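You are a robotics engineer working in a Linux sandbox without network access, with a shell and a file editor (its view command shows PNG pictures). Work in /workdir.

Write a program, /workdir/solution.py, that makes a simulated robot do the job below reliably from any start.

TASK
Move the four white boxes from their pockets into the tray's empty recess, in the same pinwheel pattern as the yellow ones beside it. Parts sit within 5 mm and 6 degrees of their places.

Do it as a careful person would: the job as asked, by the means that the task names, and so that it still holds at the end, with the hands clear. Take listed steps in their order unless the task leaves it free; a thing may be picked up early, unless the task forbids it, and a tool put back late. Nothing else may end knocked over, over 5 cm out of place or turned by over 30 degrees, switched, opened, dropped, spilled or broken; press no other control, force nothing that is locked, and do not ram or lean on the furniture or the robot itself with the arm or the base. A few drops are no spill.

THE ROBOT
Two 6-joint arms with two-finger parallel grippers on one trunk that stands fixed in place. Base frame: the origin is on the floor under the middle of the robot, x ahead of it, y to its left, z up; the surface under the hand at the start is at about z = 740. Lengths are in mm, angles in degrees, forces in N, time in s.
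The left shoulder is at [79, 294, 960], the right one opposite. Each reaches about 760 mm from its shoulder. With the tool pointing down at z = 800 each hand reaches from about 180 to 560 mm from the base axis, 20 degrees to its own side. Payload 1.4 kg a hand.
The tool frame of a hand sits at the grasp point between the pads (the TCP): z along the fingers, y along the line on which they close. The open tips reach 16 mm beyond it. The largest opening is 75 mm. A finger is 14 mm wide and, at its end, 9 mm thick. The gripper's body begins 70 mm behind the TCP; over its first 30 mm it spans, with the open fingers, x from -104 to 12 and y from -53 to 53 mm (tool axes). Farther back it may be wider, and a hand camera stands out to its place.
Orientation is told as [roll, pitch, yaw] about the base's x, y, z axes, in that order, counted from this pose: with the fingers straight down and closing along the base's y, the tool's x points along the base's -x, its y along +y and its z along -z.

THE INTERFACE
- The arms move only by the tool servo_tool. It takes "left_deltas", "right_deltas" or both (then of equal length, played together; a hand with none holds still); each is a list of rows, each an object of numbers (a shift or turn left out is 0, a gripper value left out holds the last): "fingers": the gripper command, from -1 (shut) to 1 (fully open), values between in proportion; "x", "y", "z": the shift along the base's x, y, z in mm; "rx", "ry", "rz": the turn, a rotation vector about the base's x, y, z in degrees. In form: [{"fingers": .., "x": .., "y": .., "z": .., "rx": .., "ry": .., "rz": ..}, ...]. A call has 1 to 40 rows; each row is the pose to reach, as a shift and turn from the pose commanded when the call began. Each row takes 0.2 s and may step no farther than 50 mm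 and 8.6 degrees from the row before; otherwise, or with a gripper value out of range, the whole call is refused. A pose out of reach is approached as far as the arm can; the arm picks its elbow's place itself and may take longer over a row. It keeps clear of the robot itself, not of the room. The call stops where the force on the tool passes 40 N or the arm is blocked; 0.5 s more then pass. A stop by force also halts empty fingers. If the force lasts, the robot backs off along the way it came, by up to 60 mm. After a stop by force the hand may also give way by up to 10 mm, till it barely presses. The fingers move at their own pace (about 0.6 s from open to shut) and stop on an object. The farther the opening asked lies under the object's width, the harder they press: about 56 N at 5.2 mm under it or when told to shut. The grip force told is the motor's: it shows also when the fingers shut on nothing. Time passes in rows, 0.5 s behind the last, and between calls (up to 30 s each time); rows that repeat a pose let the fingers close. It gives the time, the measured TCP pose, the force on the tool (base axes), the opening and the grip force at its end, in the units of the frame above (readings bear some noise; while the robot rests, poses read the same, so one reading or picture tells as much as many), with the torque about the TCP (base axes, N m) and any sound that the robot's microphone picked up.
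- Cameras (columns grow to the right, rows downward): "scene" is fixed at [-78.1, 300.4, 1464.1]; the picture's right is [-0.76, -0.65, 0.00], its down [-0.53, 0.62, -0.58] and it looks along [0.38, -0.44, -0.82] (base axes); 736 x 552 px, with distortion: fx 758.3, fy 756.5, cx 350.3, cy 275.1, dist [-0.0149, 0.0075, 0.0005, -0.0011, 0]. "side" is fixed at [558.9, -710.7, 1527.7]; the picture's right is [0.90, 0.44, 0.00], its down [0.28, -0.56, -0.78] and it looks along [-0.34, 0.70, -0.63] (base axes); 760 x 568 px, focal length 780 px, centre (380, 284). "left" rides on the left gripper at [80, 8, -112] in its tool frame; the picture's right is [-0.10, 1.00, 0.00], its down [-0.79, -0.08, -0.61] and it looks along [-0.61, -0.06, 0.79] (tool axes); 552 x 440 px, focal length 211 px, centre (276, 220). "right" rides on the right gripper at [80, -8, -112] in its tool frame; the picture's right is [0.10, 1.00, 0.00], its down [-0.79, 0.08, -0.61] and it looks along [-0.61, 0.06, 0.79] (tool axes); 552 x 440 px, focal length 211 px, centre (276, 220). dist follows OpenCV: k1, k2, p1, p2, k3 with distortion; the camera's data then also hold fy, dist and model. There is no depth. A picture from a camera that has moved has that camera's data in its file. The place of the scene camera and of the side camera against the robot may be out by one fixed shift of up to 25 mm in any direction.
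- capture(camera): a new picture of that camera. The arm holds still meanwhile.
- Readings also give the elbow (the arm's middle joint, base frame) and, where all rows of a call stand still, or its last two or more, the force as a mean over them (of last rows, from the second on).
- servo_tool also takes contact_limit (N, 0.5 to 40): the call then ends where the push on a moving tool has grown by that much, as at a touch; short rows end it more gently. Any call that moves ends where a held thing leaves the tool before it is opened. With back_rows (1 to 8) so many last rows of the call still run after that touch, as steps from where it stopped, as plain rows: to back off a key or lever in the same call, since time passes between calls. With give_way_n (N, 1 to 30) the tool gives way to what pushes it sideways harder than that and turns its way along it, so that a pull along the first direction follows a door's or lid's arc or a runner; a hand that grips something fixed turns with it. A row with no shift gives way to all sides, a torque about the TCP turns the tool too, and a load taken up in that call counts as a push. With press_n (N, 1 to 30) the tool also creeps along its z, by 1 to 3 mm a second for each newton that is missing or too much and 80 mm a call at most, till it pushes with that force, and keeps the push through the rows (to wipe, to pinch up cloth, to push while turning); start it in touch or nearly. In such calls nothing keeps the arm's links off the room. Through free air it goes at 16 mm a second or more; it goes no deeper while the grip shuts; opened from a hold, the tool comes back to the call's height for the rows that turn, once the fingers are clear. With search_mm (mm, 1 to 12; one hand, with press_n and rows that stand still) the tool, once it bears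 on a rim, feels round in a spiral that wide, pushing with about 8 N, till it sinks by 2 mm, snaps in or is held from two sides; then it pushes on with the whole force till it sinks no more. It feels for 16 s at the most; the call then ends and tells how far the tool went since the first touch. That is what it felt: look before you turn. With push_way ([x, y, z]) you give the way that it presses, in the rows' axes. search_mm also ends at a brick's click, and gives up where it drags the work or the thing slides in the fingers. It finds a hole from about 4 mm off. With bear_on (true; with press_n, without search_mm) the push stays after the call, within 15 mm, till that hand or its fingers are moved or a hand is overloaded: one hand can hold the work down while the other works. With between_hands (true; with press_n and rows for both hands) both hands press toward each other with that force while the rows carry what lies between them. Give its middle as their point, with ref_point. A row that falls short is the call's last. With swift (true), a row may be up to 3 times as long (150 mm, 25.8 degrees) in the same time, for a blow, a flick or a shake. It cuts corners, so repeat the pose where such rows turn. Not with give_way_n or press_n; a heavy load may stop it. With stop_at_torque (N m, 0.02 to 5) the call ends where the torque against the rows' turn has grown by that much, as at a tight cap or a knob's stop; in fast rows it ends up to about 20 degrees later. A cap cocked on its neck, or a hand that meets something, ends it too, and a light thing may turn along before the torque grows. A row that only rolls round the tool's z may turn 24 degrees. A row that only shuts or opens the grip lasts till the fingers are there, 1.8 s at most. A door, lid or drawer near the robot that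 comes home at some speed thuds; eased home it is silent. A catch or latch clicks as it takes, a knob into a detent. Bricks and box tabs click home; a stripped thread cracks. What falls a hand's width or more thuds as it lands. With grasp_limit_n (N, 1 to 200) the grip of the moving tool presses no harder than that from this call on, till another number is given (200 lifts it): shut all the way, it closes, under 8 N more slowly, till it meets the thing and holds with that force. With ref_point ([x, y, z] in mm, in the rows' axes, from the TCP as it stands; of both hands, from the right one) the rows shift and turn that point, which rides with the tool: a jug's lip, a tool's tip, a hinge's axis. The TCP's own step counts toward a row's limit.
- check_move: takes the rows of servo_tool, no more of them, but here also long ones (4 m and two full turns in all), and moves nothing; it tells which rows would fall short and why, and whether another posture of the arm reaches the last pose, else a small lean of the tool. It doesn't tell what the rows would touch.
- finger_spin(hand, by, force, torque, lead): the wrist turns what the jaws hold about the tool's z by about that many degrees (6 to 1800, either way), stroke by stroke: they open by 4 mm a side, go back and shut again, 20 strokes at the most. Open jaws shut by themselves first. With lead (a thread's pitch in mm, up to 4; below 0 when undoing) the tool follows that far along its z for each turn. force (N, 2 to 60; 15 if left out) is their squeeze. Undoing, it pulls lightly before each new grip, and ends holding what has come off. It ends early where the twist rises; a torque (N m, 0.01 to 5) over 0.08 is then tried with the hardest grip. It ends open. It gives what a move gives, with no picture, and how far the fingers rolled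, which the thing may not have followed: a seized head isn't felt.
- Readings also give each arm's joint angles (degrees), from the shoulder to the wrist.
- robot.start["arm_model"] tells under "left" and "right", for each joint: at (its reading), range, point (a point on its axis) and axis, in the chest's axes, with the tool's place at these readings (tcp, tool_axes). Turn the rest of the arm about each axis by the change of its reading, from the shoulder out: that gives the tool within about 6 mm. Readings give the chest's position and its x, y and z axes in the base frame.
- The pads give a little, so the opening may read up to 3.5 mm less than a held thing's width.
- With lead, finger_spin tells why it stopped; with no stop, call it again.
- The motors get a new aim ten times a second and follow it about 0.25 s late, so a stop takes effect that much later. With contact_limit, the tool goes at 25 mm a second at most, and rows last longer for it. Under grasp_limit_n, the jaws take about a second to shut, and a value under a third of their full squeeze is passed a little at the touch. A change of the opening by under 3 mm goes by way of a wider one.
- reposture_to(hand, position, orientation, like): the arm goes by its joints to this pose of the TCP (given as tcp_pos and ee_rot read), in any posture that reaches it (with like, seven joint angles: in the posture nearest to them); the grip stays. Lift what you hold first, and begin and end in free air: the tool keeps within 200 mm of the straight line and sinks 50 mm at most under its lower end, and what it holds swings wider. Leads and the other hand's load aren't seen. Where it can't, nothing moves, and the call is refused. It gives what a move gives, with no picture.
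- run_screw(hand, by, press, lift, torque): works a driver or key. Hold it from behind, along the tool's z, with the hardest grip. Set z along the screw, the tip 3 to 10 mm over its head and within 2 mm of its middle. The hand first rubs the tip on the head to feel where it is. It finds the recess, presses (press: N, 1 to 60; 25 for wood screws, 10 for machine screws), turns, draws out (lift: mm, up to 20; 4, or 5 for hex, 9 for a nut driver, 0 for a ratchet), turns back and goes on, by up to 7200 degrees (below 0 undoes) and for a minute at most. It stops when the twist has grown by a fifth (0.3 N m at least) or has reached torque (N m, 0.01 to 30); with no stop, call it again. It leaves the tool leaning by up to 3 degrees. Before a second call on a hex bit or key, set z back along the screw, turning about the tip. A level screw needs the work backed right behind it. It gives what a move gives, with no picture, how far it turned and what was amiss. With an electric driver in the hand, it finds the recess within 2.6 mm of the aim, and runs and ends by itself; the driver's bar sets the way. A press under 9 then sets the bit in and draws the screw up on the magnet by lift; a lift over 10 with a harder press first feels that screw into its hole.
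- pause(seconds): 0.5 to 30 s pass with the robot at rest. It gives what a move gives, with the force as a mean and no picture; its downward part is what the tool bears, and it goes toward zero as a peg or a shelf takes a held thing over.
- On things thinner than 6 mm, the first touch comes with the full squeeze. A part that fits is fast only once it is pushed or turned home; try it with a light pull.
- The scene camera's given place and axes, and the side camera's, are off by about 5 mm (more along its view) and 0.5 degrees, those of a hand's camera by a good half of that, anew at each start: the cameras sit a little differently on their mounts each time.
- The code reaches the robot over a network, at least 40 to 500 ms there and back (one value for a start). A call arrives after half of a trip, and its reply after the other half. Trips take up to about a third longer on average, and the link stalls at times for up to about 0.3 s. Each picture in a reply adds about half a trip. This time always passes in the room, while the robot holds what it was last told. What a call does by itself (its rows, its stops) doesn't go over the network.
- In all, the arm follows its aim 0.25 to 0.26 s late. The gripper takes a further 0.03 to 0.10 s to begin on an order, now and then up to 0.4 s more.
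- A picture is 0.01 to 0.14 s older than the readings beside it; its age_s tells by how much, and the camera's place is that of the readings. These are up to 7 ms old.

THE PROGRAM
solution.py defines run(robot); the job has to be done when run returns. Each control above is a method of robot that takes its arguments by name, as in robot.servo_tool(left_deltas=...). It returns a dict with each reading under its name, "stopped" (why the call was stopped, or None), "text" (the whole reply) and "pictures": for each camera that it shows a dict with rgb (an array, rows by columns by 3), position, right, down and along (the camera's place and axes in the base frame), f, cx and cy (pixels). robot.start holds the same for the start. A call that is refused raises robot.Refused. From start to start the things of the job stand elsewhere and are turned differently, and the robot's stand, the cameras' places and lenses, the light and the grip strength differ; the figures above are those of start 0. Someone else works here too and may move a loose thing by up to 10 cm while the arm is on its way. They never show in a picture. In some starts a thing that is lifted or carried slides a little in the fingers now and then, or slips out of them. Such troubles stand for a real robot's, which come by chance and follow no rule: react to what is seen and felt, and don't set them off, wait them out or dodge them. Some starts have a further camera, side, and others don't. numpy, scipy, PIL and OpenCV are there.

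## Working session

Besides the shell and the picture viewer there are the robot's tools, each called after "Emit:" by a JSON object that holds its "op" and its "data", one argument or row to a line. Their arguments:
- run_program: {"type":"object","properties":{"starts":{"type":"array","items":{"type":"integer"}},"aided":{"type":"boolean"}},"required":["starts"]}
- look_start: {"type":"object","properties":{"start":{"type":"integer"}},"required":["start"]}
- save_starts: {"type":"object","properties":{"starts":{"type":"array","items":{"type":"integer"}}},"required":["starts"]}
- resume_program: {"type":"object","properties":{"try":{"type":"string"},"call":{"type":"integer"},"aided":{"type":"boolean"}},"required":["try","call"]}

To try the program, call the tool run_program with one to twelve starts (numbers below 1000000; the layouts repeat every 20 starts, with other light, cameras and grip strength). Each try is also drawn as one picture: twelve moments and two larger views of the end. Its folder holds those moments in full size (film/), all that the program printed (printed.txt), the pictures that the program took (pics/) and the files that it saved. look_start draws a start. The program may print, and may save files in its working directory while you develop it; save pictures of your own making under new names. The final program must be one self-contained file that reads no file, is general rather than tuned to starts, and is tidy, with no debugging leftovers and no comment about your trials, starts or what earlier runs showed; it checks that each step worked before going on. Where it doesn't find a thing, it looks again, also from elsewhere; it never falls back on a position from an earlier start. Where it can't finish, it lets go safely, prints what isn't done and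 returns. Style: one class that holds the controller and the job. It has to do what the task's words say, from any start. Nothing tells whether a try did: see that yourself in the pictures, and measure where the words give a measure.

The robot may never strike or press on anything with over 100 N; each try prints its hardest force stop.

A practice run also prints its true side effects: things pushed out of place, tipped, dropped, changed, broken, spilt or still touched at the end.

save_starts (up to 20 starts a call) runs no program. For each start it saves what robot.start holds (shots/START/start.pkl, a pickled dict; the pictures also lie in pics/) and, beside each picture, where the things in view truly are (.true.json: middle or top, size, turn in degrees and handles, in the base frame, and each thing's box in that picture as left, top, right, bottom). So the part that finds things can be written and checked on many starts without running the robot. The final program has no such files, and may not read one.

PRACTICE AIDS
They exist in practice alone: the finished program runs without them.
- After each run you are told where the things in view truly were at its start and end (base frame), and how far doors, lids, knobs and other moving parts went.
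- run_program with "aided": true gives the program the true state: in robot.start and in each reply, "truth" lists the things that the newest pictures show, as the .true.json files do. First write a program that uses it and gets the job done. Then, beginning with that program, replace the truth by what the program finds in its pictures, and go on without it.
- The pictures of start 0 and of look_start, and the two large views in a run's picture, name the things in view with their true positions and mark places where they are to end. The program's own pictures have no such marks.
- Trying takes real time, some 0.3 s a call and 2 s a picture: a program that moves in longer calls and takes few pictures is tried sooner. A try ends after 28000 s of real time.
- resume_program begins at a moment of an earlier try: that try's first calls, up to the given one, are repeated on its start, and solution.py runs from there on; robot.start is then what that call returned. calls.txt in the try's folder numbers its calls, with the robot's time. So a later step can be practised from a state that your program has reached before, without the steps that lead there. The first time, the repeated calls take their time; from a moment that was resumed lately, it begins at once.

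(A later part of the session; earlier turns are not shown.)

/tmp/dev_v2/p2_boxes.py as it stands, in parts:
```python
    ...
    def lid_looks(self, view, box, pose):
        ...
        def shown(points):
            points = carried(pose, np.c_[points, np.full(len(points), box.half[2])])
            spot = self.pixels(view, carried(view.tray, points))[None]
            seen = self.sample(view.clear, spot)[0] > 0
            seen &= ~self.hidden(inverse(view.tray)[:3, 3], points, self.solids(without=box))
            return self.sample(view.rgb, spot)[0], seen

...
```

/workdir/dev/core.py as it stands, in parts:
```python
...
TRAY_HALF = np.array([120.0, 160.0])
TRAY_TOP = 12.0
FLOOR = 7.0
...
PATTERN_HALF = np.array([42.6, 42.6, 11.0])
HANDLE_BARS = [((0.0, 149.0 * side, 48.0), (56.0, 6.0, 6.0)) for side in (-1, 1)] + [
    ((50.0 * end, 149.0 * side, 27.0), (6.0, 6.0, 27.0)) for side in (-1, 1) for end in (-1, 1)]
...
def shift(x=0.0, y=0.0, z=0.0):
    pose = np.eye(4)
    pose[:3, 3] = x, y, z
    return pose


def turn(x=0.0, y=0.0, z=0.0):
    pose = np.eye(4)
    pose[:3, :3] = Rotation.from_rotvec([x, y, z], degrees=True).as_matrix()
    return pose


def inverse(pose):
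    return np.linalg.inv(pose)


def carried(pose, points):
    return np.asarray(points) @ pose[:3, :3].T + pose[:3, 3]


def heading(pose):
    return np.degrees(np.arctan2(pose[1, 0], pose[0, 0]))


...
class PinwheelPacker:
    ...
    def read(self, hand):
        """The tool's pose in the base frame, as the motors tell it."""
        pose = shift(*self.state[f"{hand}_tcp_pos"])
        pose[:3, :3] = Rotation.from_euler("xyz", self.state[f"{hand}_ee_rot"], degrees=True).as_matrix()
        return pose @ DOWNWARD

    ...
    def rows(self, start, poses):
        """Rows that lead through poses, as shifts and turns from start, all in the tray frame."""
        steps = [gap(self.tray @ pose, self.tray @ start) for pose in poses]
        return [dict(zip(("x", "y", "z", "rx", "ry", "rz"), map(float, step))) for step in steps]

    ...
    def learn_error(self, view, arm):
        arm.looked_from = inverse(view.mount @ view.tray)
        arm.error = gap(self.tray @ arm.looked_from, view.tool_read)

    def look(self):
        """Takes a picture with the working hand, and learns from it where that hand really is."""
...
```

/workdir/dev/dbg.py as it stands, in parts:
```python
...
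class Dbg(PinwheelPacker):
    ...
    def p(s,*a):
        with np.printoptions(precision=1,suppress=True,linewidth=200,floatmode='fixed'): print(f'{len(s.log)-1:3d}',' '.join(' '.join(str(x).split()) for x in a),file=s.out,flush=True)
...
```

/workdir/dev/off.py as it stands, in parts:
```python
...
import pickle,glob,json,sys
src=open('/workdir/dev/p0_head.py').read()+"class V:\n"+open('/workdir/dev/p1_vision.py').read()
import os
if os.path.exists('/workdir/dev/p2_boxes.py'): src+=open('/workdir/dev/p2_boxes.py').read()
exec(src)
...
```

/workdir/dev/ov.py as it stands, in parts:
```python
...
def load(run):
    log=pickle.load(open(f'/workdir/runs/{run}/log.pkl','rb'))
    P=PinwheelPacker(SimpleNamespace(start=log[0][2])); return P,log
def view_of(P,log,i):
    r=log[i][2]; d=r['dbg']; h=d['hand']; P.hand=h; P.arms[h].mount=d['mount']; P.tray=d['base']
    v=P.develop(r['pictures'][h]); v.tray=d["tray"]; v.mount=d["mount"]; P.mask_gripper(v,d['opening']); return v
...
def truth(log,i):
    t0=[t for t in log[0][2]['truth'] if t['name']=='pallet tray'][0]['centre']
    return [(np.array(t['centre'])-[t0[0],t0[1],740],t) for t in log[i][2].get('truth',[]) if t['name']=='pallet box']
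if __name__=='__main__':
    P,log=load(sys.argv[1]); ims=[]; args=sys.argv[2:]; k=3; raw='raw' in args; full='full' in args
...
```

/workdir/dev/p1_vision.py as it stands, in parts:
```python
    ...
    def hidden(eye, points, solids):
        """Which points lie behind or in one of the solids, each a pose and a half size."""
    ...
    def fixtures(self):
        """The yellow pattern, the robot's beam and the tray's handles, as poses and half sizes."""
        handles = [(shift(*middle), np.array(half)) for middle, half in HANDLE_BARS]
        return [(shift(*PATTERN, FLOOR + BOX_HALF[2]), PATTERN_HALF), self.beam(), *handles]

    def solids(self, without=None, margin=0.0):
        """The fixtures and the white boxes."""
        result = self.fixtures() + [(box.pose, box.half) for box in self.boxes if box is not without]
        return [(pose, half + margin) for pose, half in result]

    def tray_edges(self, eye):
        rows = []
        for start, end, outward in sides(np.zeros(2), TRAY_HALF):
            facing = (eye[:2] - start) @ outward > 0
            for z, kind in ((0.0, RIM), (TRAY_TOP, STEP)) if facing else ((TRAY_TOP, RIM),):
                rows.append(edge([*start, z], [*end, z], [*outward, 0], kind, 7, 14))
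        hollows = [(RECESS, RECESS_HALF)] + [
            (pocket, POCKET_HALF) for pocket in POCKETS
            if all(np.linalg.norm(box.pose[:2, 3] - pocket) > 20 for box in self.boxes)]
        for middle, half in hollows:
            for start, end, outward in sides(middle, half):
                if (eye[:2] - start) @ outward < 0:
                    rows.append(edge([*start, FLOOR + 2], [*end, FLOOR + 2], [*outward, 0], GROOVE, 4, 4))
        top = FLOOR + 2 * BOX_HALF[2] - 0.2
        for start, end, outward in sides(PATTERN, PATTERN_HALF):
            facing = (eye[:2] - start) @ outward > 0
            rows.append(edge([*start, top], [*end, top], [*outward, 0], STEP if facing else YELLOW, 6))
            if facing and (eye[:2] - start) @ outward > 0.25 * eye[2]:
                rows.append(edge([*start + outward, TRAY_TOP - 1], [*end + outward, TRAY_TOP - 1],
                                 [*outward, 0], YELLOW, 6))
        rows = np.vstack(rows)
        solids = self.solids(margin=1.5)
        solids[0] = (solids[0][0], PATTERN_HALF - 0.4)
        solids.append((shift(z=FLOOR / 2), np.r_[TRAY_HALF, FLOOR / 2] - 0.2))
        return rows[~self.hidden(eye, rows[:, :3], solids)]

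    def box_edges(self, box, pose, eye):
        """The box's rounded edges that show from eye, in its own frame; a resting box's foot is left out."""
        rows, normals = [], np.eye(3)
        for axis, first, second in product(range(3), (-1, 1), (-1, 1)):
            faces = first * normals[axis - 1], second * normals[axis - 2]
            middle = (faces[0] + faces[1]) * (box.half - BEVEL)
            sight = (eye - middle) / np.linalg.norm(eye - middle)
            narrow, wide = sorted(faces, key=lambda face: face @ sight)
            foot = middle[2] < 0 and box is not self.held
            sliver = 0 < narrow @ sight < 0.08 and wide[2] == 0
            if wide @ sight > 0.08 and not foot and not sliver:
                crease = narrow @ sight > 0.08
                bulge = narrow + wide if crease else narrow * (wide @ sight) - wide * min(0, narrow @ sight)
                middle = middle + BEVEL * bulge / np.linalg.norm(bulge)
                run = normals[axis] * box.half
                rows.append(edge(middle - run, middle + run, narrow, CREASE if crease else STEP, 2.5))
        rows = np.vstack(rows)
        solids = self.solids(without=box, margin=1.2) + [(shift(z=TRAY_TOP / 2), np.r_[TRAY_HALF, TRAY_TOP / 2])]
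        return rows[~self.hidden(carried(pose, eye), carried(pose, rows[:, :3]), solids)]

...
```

View /tmp/ov.png

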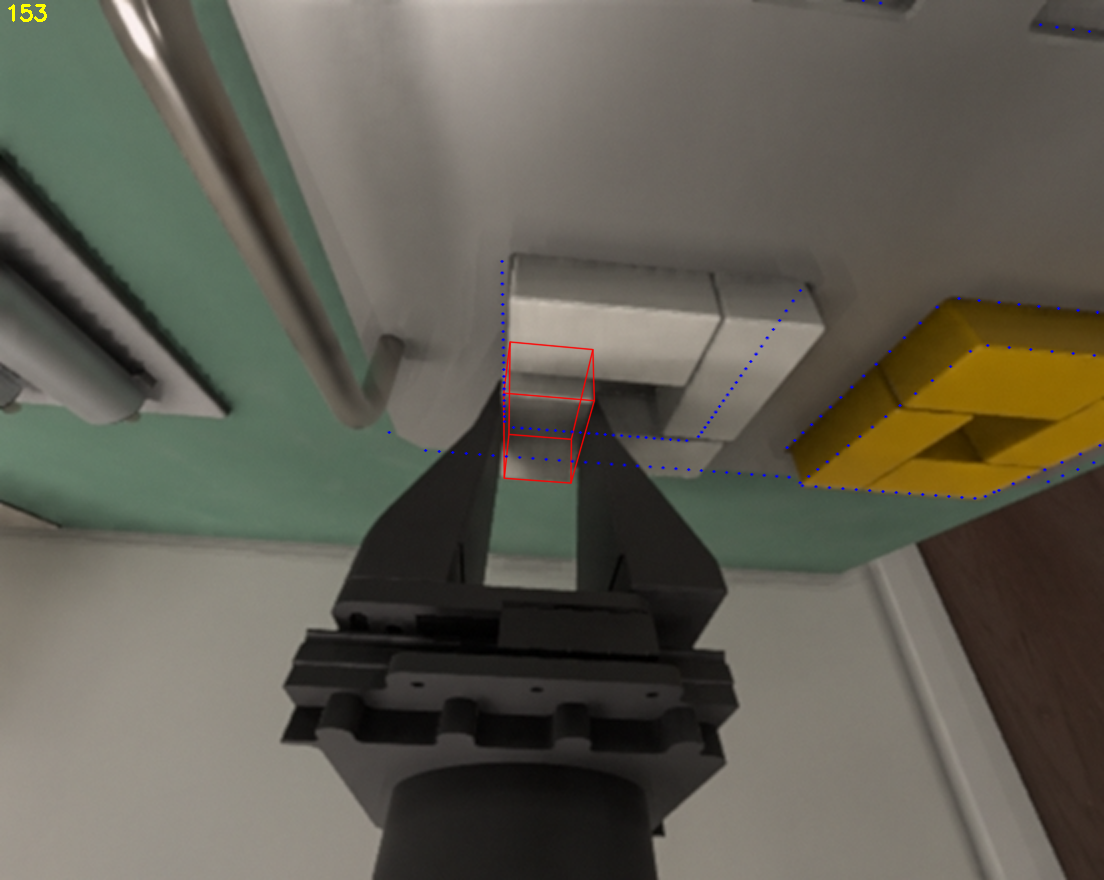

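```bash
cd /workdir/dev; python3 - <<'E'
import pickle
for s in range(20):
    st=pickle.load(open(f'/workdir/shots/{s}/start.pkl','rb'))
    print(s,{k:(round(p['f']),'D' if 'dist' in p else '') for k,p in st['pictures'].items()},end='; ')
E
cat > t11.py <<'E'
"""replay looks with the present core; error of held / resting boxes against truth"""
from ov import *
def tray_now(log,i):
    for j in range(i,-1,-1):
        t=[t for t in log[j][2].get('truth',[]) if t['name']=='pallet tray']
        if t: return shift(*t[0]['centre'][:2],740)@turn(z=t[0]['yaw']+90)
def true_boxes(log,i):
    T=inverse(tray_now(log,i)); return [carried(T,t['centre']) for t in log[i][2].get('truth',[]) if t['name']=='pallet box']
def replay(run,upto=999):
    P,log=load(run); first=True; out=[]
    for i,(n,kw,r) in enumerate(log[:upto]):
        if 'dbg' not in r: continue
        d=r['dbg']; v=view_of(P,log,i); arm=P.arms[P.hand]; old=v.tray; v.tool_read=v.read@inverse(arm.read_mount)
        P.boxes=[SimpleNamespace(pose=p,half=h) for p,h,_ in d['boxes']]
        if arm.looked_from[2,3]>1000: P.learn_error(v,arm)
        P.capture=lambda c:v
        P.look()
        for (pose,sh,cnt),half,held in r.get('fits',[]):
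            W=true_boxes(log,i)
            if not W or sh<.7: continue
            new=(inverse(v.tray)@old@pose)[:3,3]; w=min(W,key=lambda w:np.linalg.norm(w-pose[:3,3]))
            if held and w[0]>10 and w[2]<40: out.append((i,pose[:3,3]-w,new-w))
    return out
if __name__=='__main__':
    A=[]
    for run in sys.argv[1:]:
        o=replay(run,118 if run=='008_start1' else 999); a=np.array([np.r_[x[1],x[2]] for x in o]); A.append(a)
        print(run,len(a),'old',a[:,:3].mean(0),np.abs(a[:,:3]).max(0),'new',a[:,3:].mean(0),np.abs(a[:,3:]).max(0))
    a=np.vstack(A); print('rms',np.sqrt((a**2).mean(0)),'mean',a.mean(0))
E
python3 - <<'E'
s=open('/workdir/dev/p1_vision.py').read()
a='''        solids = self.solids(margin=1.5)
        solids[0] = (solids[0][0], PATTERN_HALF - 0.4)
        solids.append((shift(z=FLOOR / 2), np.r_[TRAY_HALF, FLOOR / 2] - 0.2))
        return rows[~self.hidden(eye, rows[:, :3], solids)]
'''
b='''        base = shift(z=FLOOR / 2), np.r_[TRAY_HALF, FLOOR / 2] - 0.2
        return rows[~self.hidden(eye, rows[:, :3], [base, *self.screens()])]
'''
assert a in s; s=s.replace(a,b)
s=s.replace('''self.solids(without=box, margin=1.2) + [(shift(z=TRAY_TOP / 2)''','''self.screens(without=box) + [(shift(z=TRAY_TOP / 2)''')
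a=s.index("    def solids("); b=s.index("    def tray_edges(")
s=s[:a]+'''    def solids(self, without=None):
        """The fixtures and the white boxes."""
        return self.fixtures() + [(box.pose, box.half) for box in self.boxes if box is not without]

    def screens(self, without=None):
        """The solids as they block the view: the beam's place is only roughly known, the handles are round."""
        margins = [-0.4, -10.0] + [-2.0] * len(HANDLE_BARS) + [1.3] * len(self.boxes)
        return [(pose, half + margin) for (pose, half), margin in zip(self.solids(without), margins)]

'''+s[b:]
open('/workdir/dev/p1_vision.py','w').write(s)
s=open('/workdir/dev/p2_boxes.py').read()
s=s.replace("points, self.solids(without=box))","points, self.screens(without=box))")
open('/workdir/dev/p2_boxes.py','w').write(s)
E
sh mk.sh; export OMP_NUM_THREADS=1 OPENBLAS_NUM_THREADS=1; time python3 t11.py 008_start{1,2,3,6,7,9}
```

```text
0 {'scene': (758, 'D'), 'right': (211, ''), 'left': (211, ''), 'side': (780, '')}; 1 {'scene': (758, 'D'), 'right': (211, ''), 'left': (211, ''), 'side': (780, '')}; 2 {'scene': (758, 'D'), 'right': (211, ''), 'left': (211, ''), 'side': (780, '')}; 3 {'scene': (758, 'D'), 'right': (211, ''), 'left': (211, ''), 'side': (780, '')}; 4 {'scene': (758, 'D'), 'right': (211, ''), 'left': (211, ''), 'side': (780, '')}; 5 {'scene': (758, 'D'), 'right': (211, ''), 'left': (211, ''), 'side': (779, '')}; 6 {'scene': (758, 'D'), 'right': (211, ''), 'left': (211, ''), 'side': (780, '')}; 7 {'scene': (730, 'D'), 'right': (211, ''), 'left': (211, ''), 'side': (780, '')}; 8 {'scene': (758, 'D'), 'right': (211, ''), 'left': (211, ''), 'side': (780, '')}; 9 {'scene': (758, 'D'), 'right': (211, ''), 'left': (211, ''), 'side': (780, '')}; 10 {'scene': (758, 'D'), 'right':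 (211, ''), 'left': (211, ''), 'side': (780, '')}; 11 {'scene': (758, 'D'), 'right': (211, ''), 'left': (211, ''), 'side': (780, '')}; 12 {'scene': (758, 'D'), 'right': (211, ''), 'left': (211, ''), 'side': (780, '')}; 13 {'scene': (758, 'D'), 'right': (211, ''), 'left': (211, ''), 'side': (780, '')}; 14 {'scene': (758, 'D'), 'right': (211, ''), 'left': (211, ''), 'side': (780, '')}; 15 {'scene': (758, 'D'), 'right': (211, ''), 'left': (211, ''), 'side': (780, '')}; 16 {'scene': (758, 'D'), 'right': (211, ''), 'left': (211, ''), 'side': (780, '')}; 17 {'scene': (758, 'D'), 'right': (211, ''), 'left': (211, ''), 'side': (780, '')}; 18 {'scene': (758, 'D'), 'right': (211, ''), 'left': (211, ''), 'side': (780, '')}; 19 {'scene': (758, 'D'), 'right': (211, ''), 'left': (211, ''), 'side': (780, '')}; 008_start1 19 old [0.95 0.23 0.39] [2.13 1.47 3.7 ] new [0.96 0.23 0.37] [2.14 1.47 3.71]
008_start2 18 old [ 0.76  0.64 -0.17] [2.31 3.5  2.25] new [0.68 0.17 0.11] [2.31 1.82 2.26]
008_start3 28 old [ 1.09  1.24 -0.56] [3.99 4.02 4.  ] new [ 1.11  0.98 -0.22] [4.16 4.06 2.86]
008_start6 26 old [ 1.99  1.   -0.47] [4.51 2.95 2.12] new [ 1.74  0.58 -0.19] [3.29 1.54 1.54]
008_start7 18 old [ 0.38  0.52 -0.34] [2.3  2.11 1.74] new [ 0.33  0.4  -0.23] [2.31 1.61 0.98]
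008_start9 27 old [ 0.02  0.   -0.92] [1.6  1.18 2.78] new [ 0.01  0.22 -1.24] [1.52 2.88 6.71]
rms [1.57 1.3  1.19 1.47 1.   1.27] mean [ 0.89  0.63 -0.4   0.83  0.46 -0.29]
real	3m11.411s
user	3m11.047s
sys	0m3.105s
```

```bash
cd /workdir/dev; cat > t12.py <<'E'
from t11 import *
for run in sys.argv[1:]:
    P,log=load(run)
    for i,a,b in replay(run): print(run[-1],i,a.round(1),b.round(1),tray_now(log,i)[:2,3],round(heading(tray_now(log,i))))
E
export OMP_NUM_THREADS=1 OPENBLAS_NUM_THREADS=1; (python3 t12.py 008_start3 >/tmp/a.txt & python3 t12.py 008_start9 > /tmp/b.txt; wait); cat /tmp/a.txt; tail -16 /tmp/b.txt
```

```text
3 28 [-0.2  1.6 -0.8] [-0.2  1.6 -0.8] [427.  10.] 0
3 30 [ 0.3  1.4 -0.7] [ 0.3  1.4 -0.7] [427.  10.] 0
3 32 [-0.1  1.5 -0.5] [-0.1  1.5 -0.5] [427.  10.] 0
3 56 [0.2 0.4 0.7] [0.2 0.4 0.6] [427.  10.] 0
3 58 [-0.1  0.1  0.3] [-0.1  0.1  0.2] [427.  10.] 0
3 60 [ 0.8  1.5 -0.5] [ 0.8  1.5 -0.5] [427.  10.] 0
3 62 [0.5 1.2 0.5] [0.5 1.2 0.5] [427.  10.] 0
3 64 [0.8 0.9 0.1] [0.8 0.9 0.1] [427.  10.] 0
3 66 [ 0.6  0.7 -0.6] [ 0.6  0.7 -0.6] [427.  10.] 0
3 68 [0.3 0.8 0.1] [0.3 0.8 0.1] [427.  10.] 0
3 70 [0.4 0.3 0.1] [0.4 0.3 0.1] [427.  10.] 0
3 72 [ 0.5  0.7 -0.3] [ 0.5  0.7 -0.3] [427.  10.] 0
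3 94 [-0.2 -0.1  1. ] [-0.2 -0.1  1. ] [427.  10.] 0
3 104 [0.3 0.1 0.4] [0.3 0.1 0.4] [427.  10.] 0
3 106 [0.3 0.  1.3] [0.3 0.  1.3] [427.  10.] 0
3 108 [ 0.1 -0.7  0.7] [ 0.1 -0.7  0.7] [427.  10.] 0
3 110 [ 0.3 -0.1  0.6] [ 0.3 -0.1  0.6] [427.  10.] 0
3 112 [ 0.4 -0.7  1.3] [ 0.4 -0.7  1.3] [427.  10.] 0
3 114 [0.1 0.9 0.8] [0.1 0.9 0.7] [427.  10.] 0
3 116 [0.2 1.  0.9] [0.2 1.  0.9] [427.  10.] 0
3 118 [-0.   1.2  0.6] [-0.   1.1  0.6] [427.  10.] 0
3 147 [ 3.5  1.8 -2.8] [ 3.5  1.8 -2.9] [427.  10.] 0
3 149 [ 3.8  2.8 -2.7] [ 3.8  2.8 -2.8] [427.  10.] 0
3 151 [ 3.3  4.  -2.2] [ 3.3  4.1 -2.2] [427.  10.] 0
3 153 [ 3.   3.4 -2.5] [ 3.5  1.6 -0.4] [427.  10.] 0
3 155 [ 3.8  3.3 -3.5] [ 4.2  1.4 -1.1] [427.  10.] 0
3 157 [ 3.8  3.4 -3.7] [ 3.7  1.5 -1.3] [427.  10.] 0
3 159 [ 4.   3.6 -4. ] [ 3.8  1.5 -1.5] [427.  10.] 0
9 87 [ 0.6  0.7 -0.2] [ 0.6  0.6 -0.2] [377. -90.] 0
9 89 [ 0.7  0.6 -0.8] [ 0.7  0.6 -0.8] [377. -90.] 0
9 112 [ 0.3  0.3 -1.4] [ 0.3  0.3 -1.4] [377. -90.] 0
9 114 [ 0.3 -0.5 -1. ] [ 0.2 -0.5 -0.9] [377. -90.] 0
9 116 [ 0.3  0.4 -0.4] [ 0.2  0.3 -0.3] [377. -90.] 0
9 118 [ 1.1 -0.2 -1.3] [ 0.9 -0.5 -1. ] [377. -90.] 0
9 120 [ 1.  -0.2 -1.2] [-0.1 -0.3 -0.6] [377. -90.] 0
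9 122 [ 1.3 -0.2 -1.4] [ 0.2 -0.8 -0.8] [377. -90.] 0
9 124 [-0.6 -0.6 -0.9] [-0.8 -0.9 -0.7] [377. -90.] 0
9 126 [-0.1 -0.4 -1.4] [-0.2 -0.7 -1.1] [377. -90.] 0
9 128 [-0.  -0.5 -1.5] [-0.1 -0.7 -1.3] [377. -90.] 0
9 130 [-0.1 -0.5 -1.5] [-0.1 -0.8 -1.3] [377. -90.] 0
9 132 [-0.1 -0.7 -1. ] [-0.  -0.7 -1.1] [377. -90.] 0
9 134 [ 0.7 -0.9 -1. ] [ 0.8 -0.9 -1. ] [377. -90.] 0
9 136 [ 0.4 -1.2 -1.6] [ 1.3  2.9 -6.7] [377. -90.] 0
9 138 [ 0.3 -1.2 -1.6] [ 1.3  2.9 -6.7] [377. -90.] 0
```

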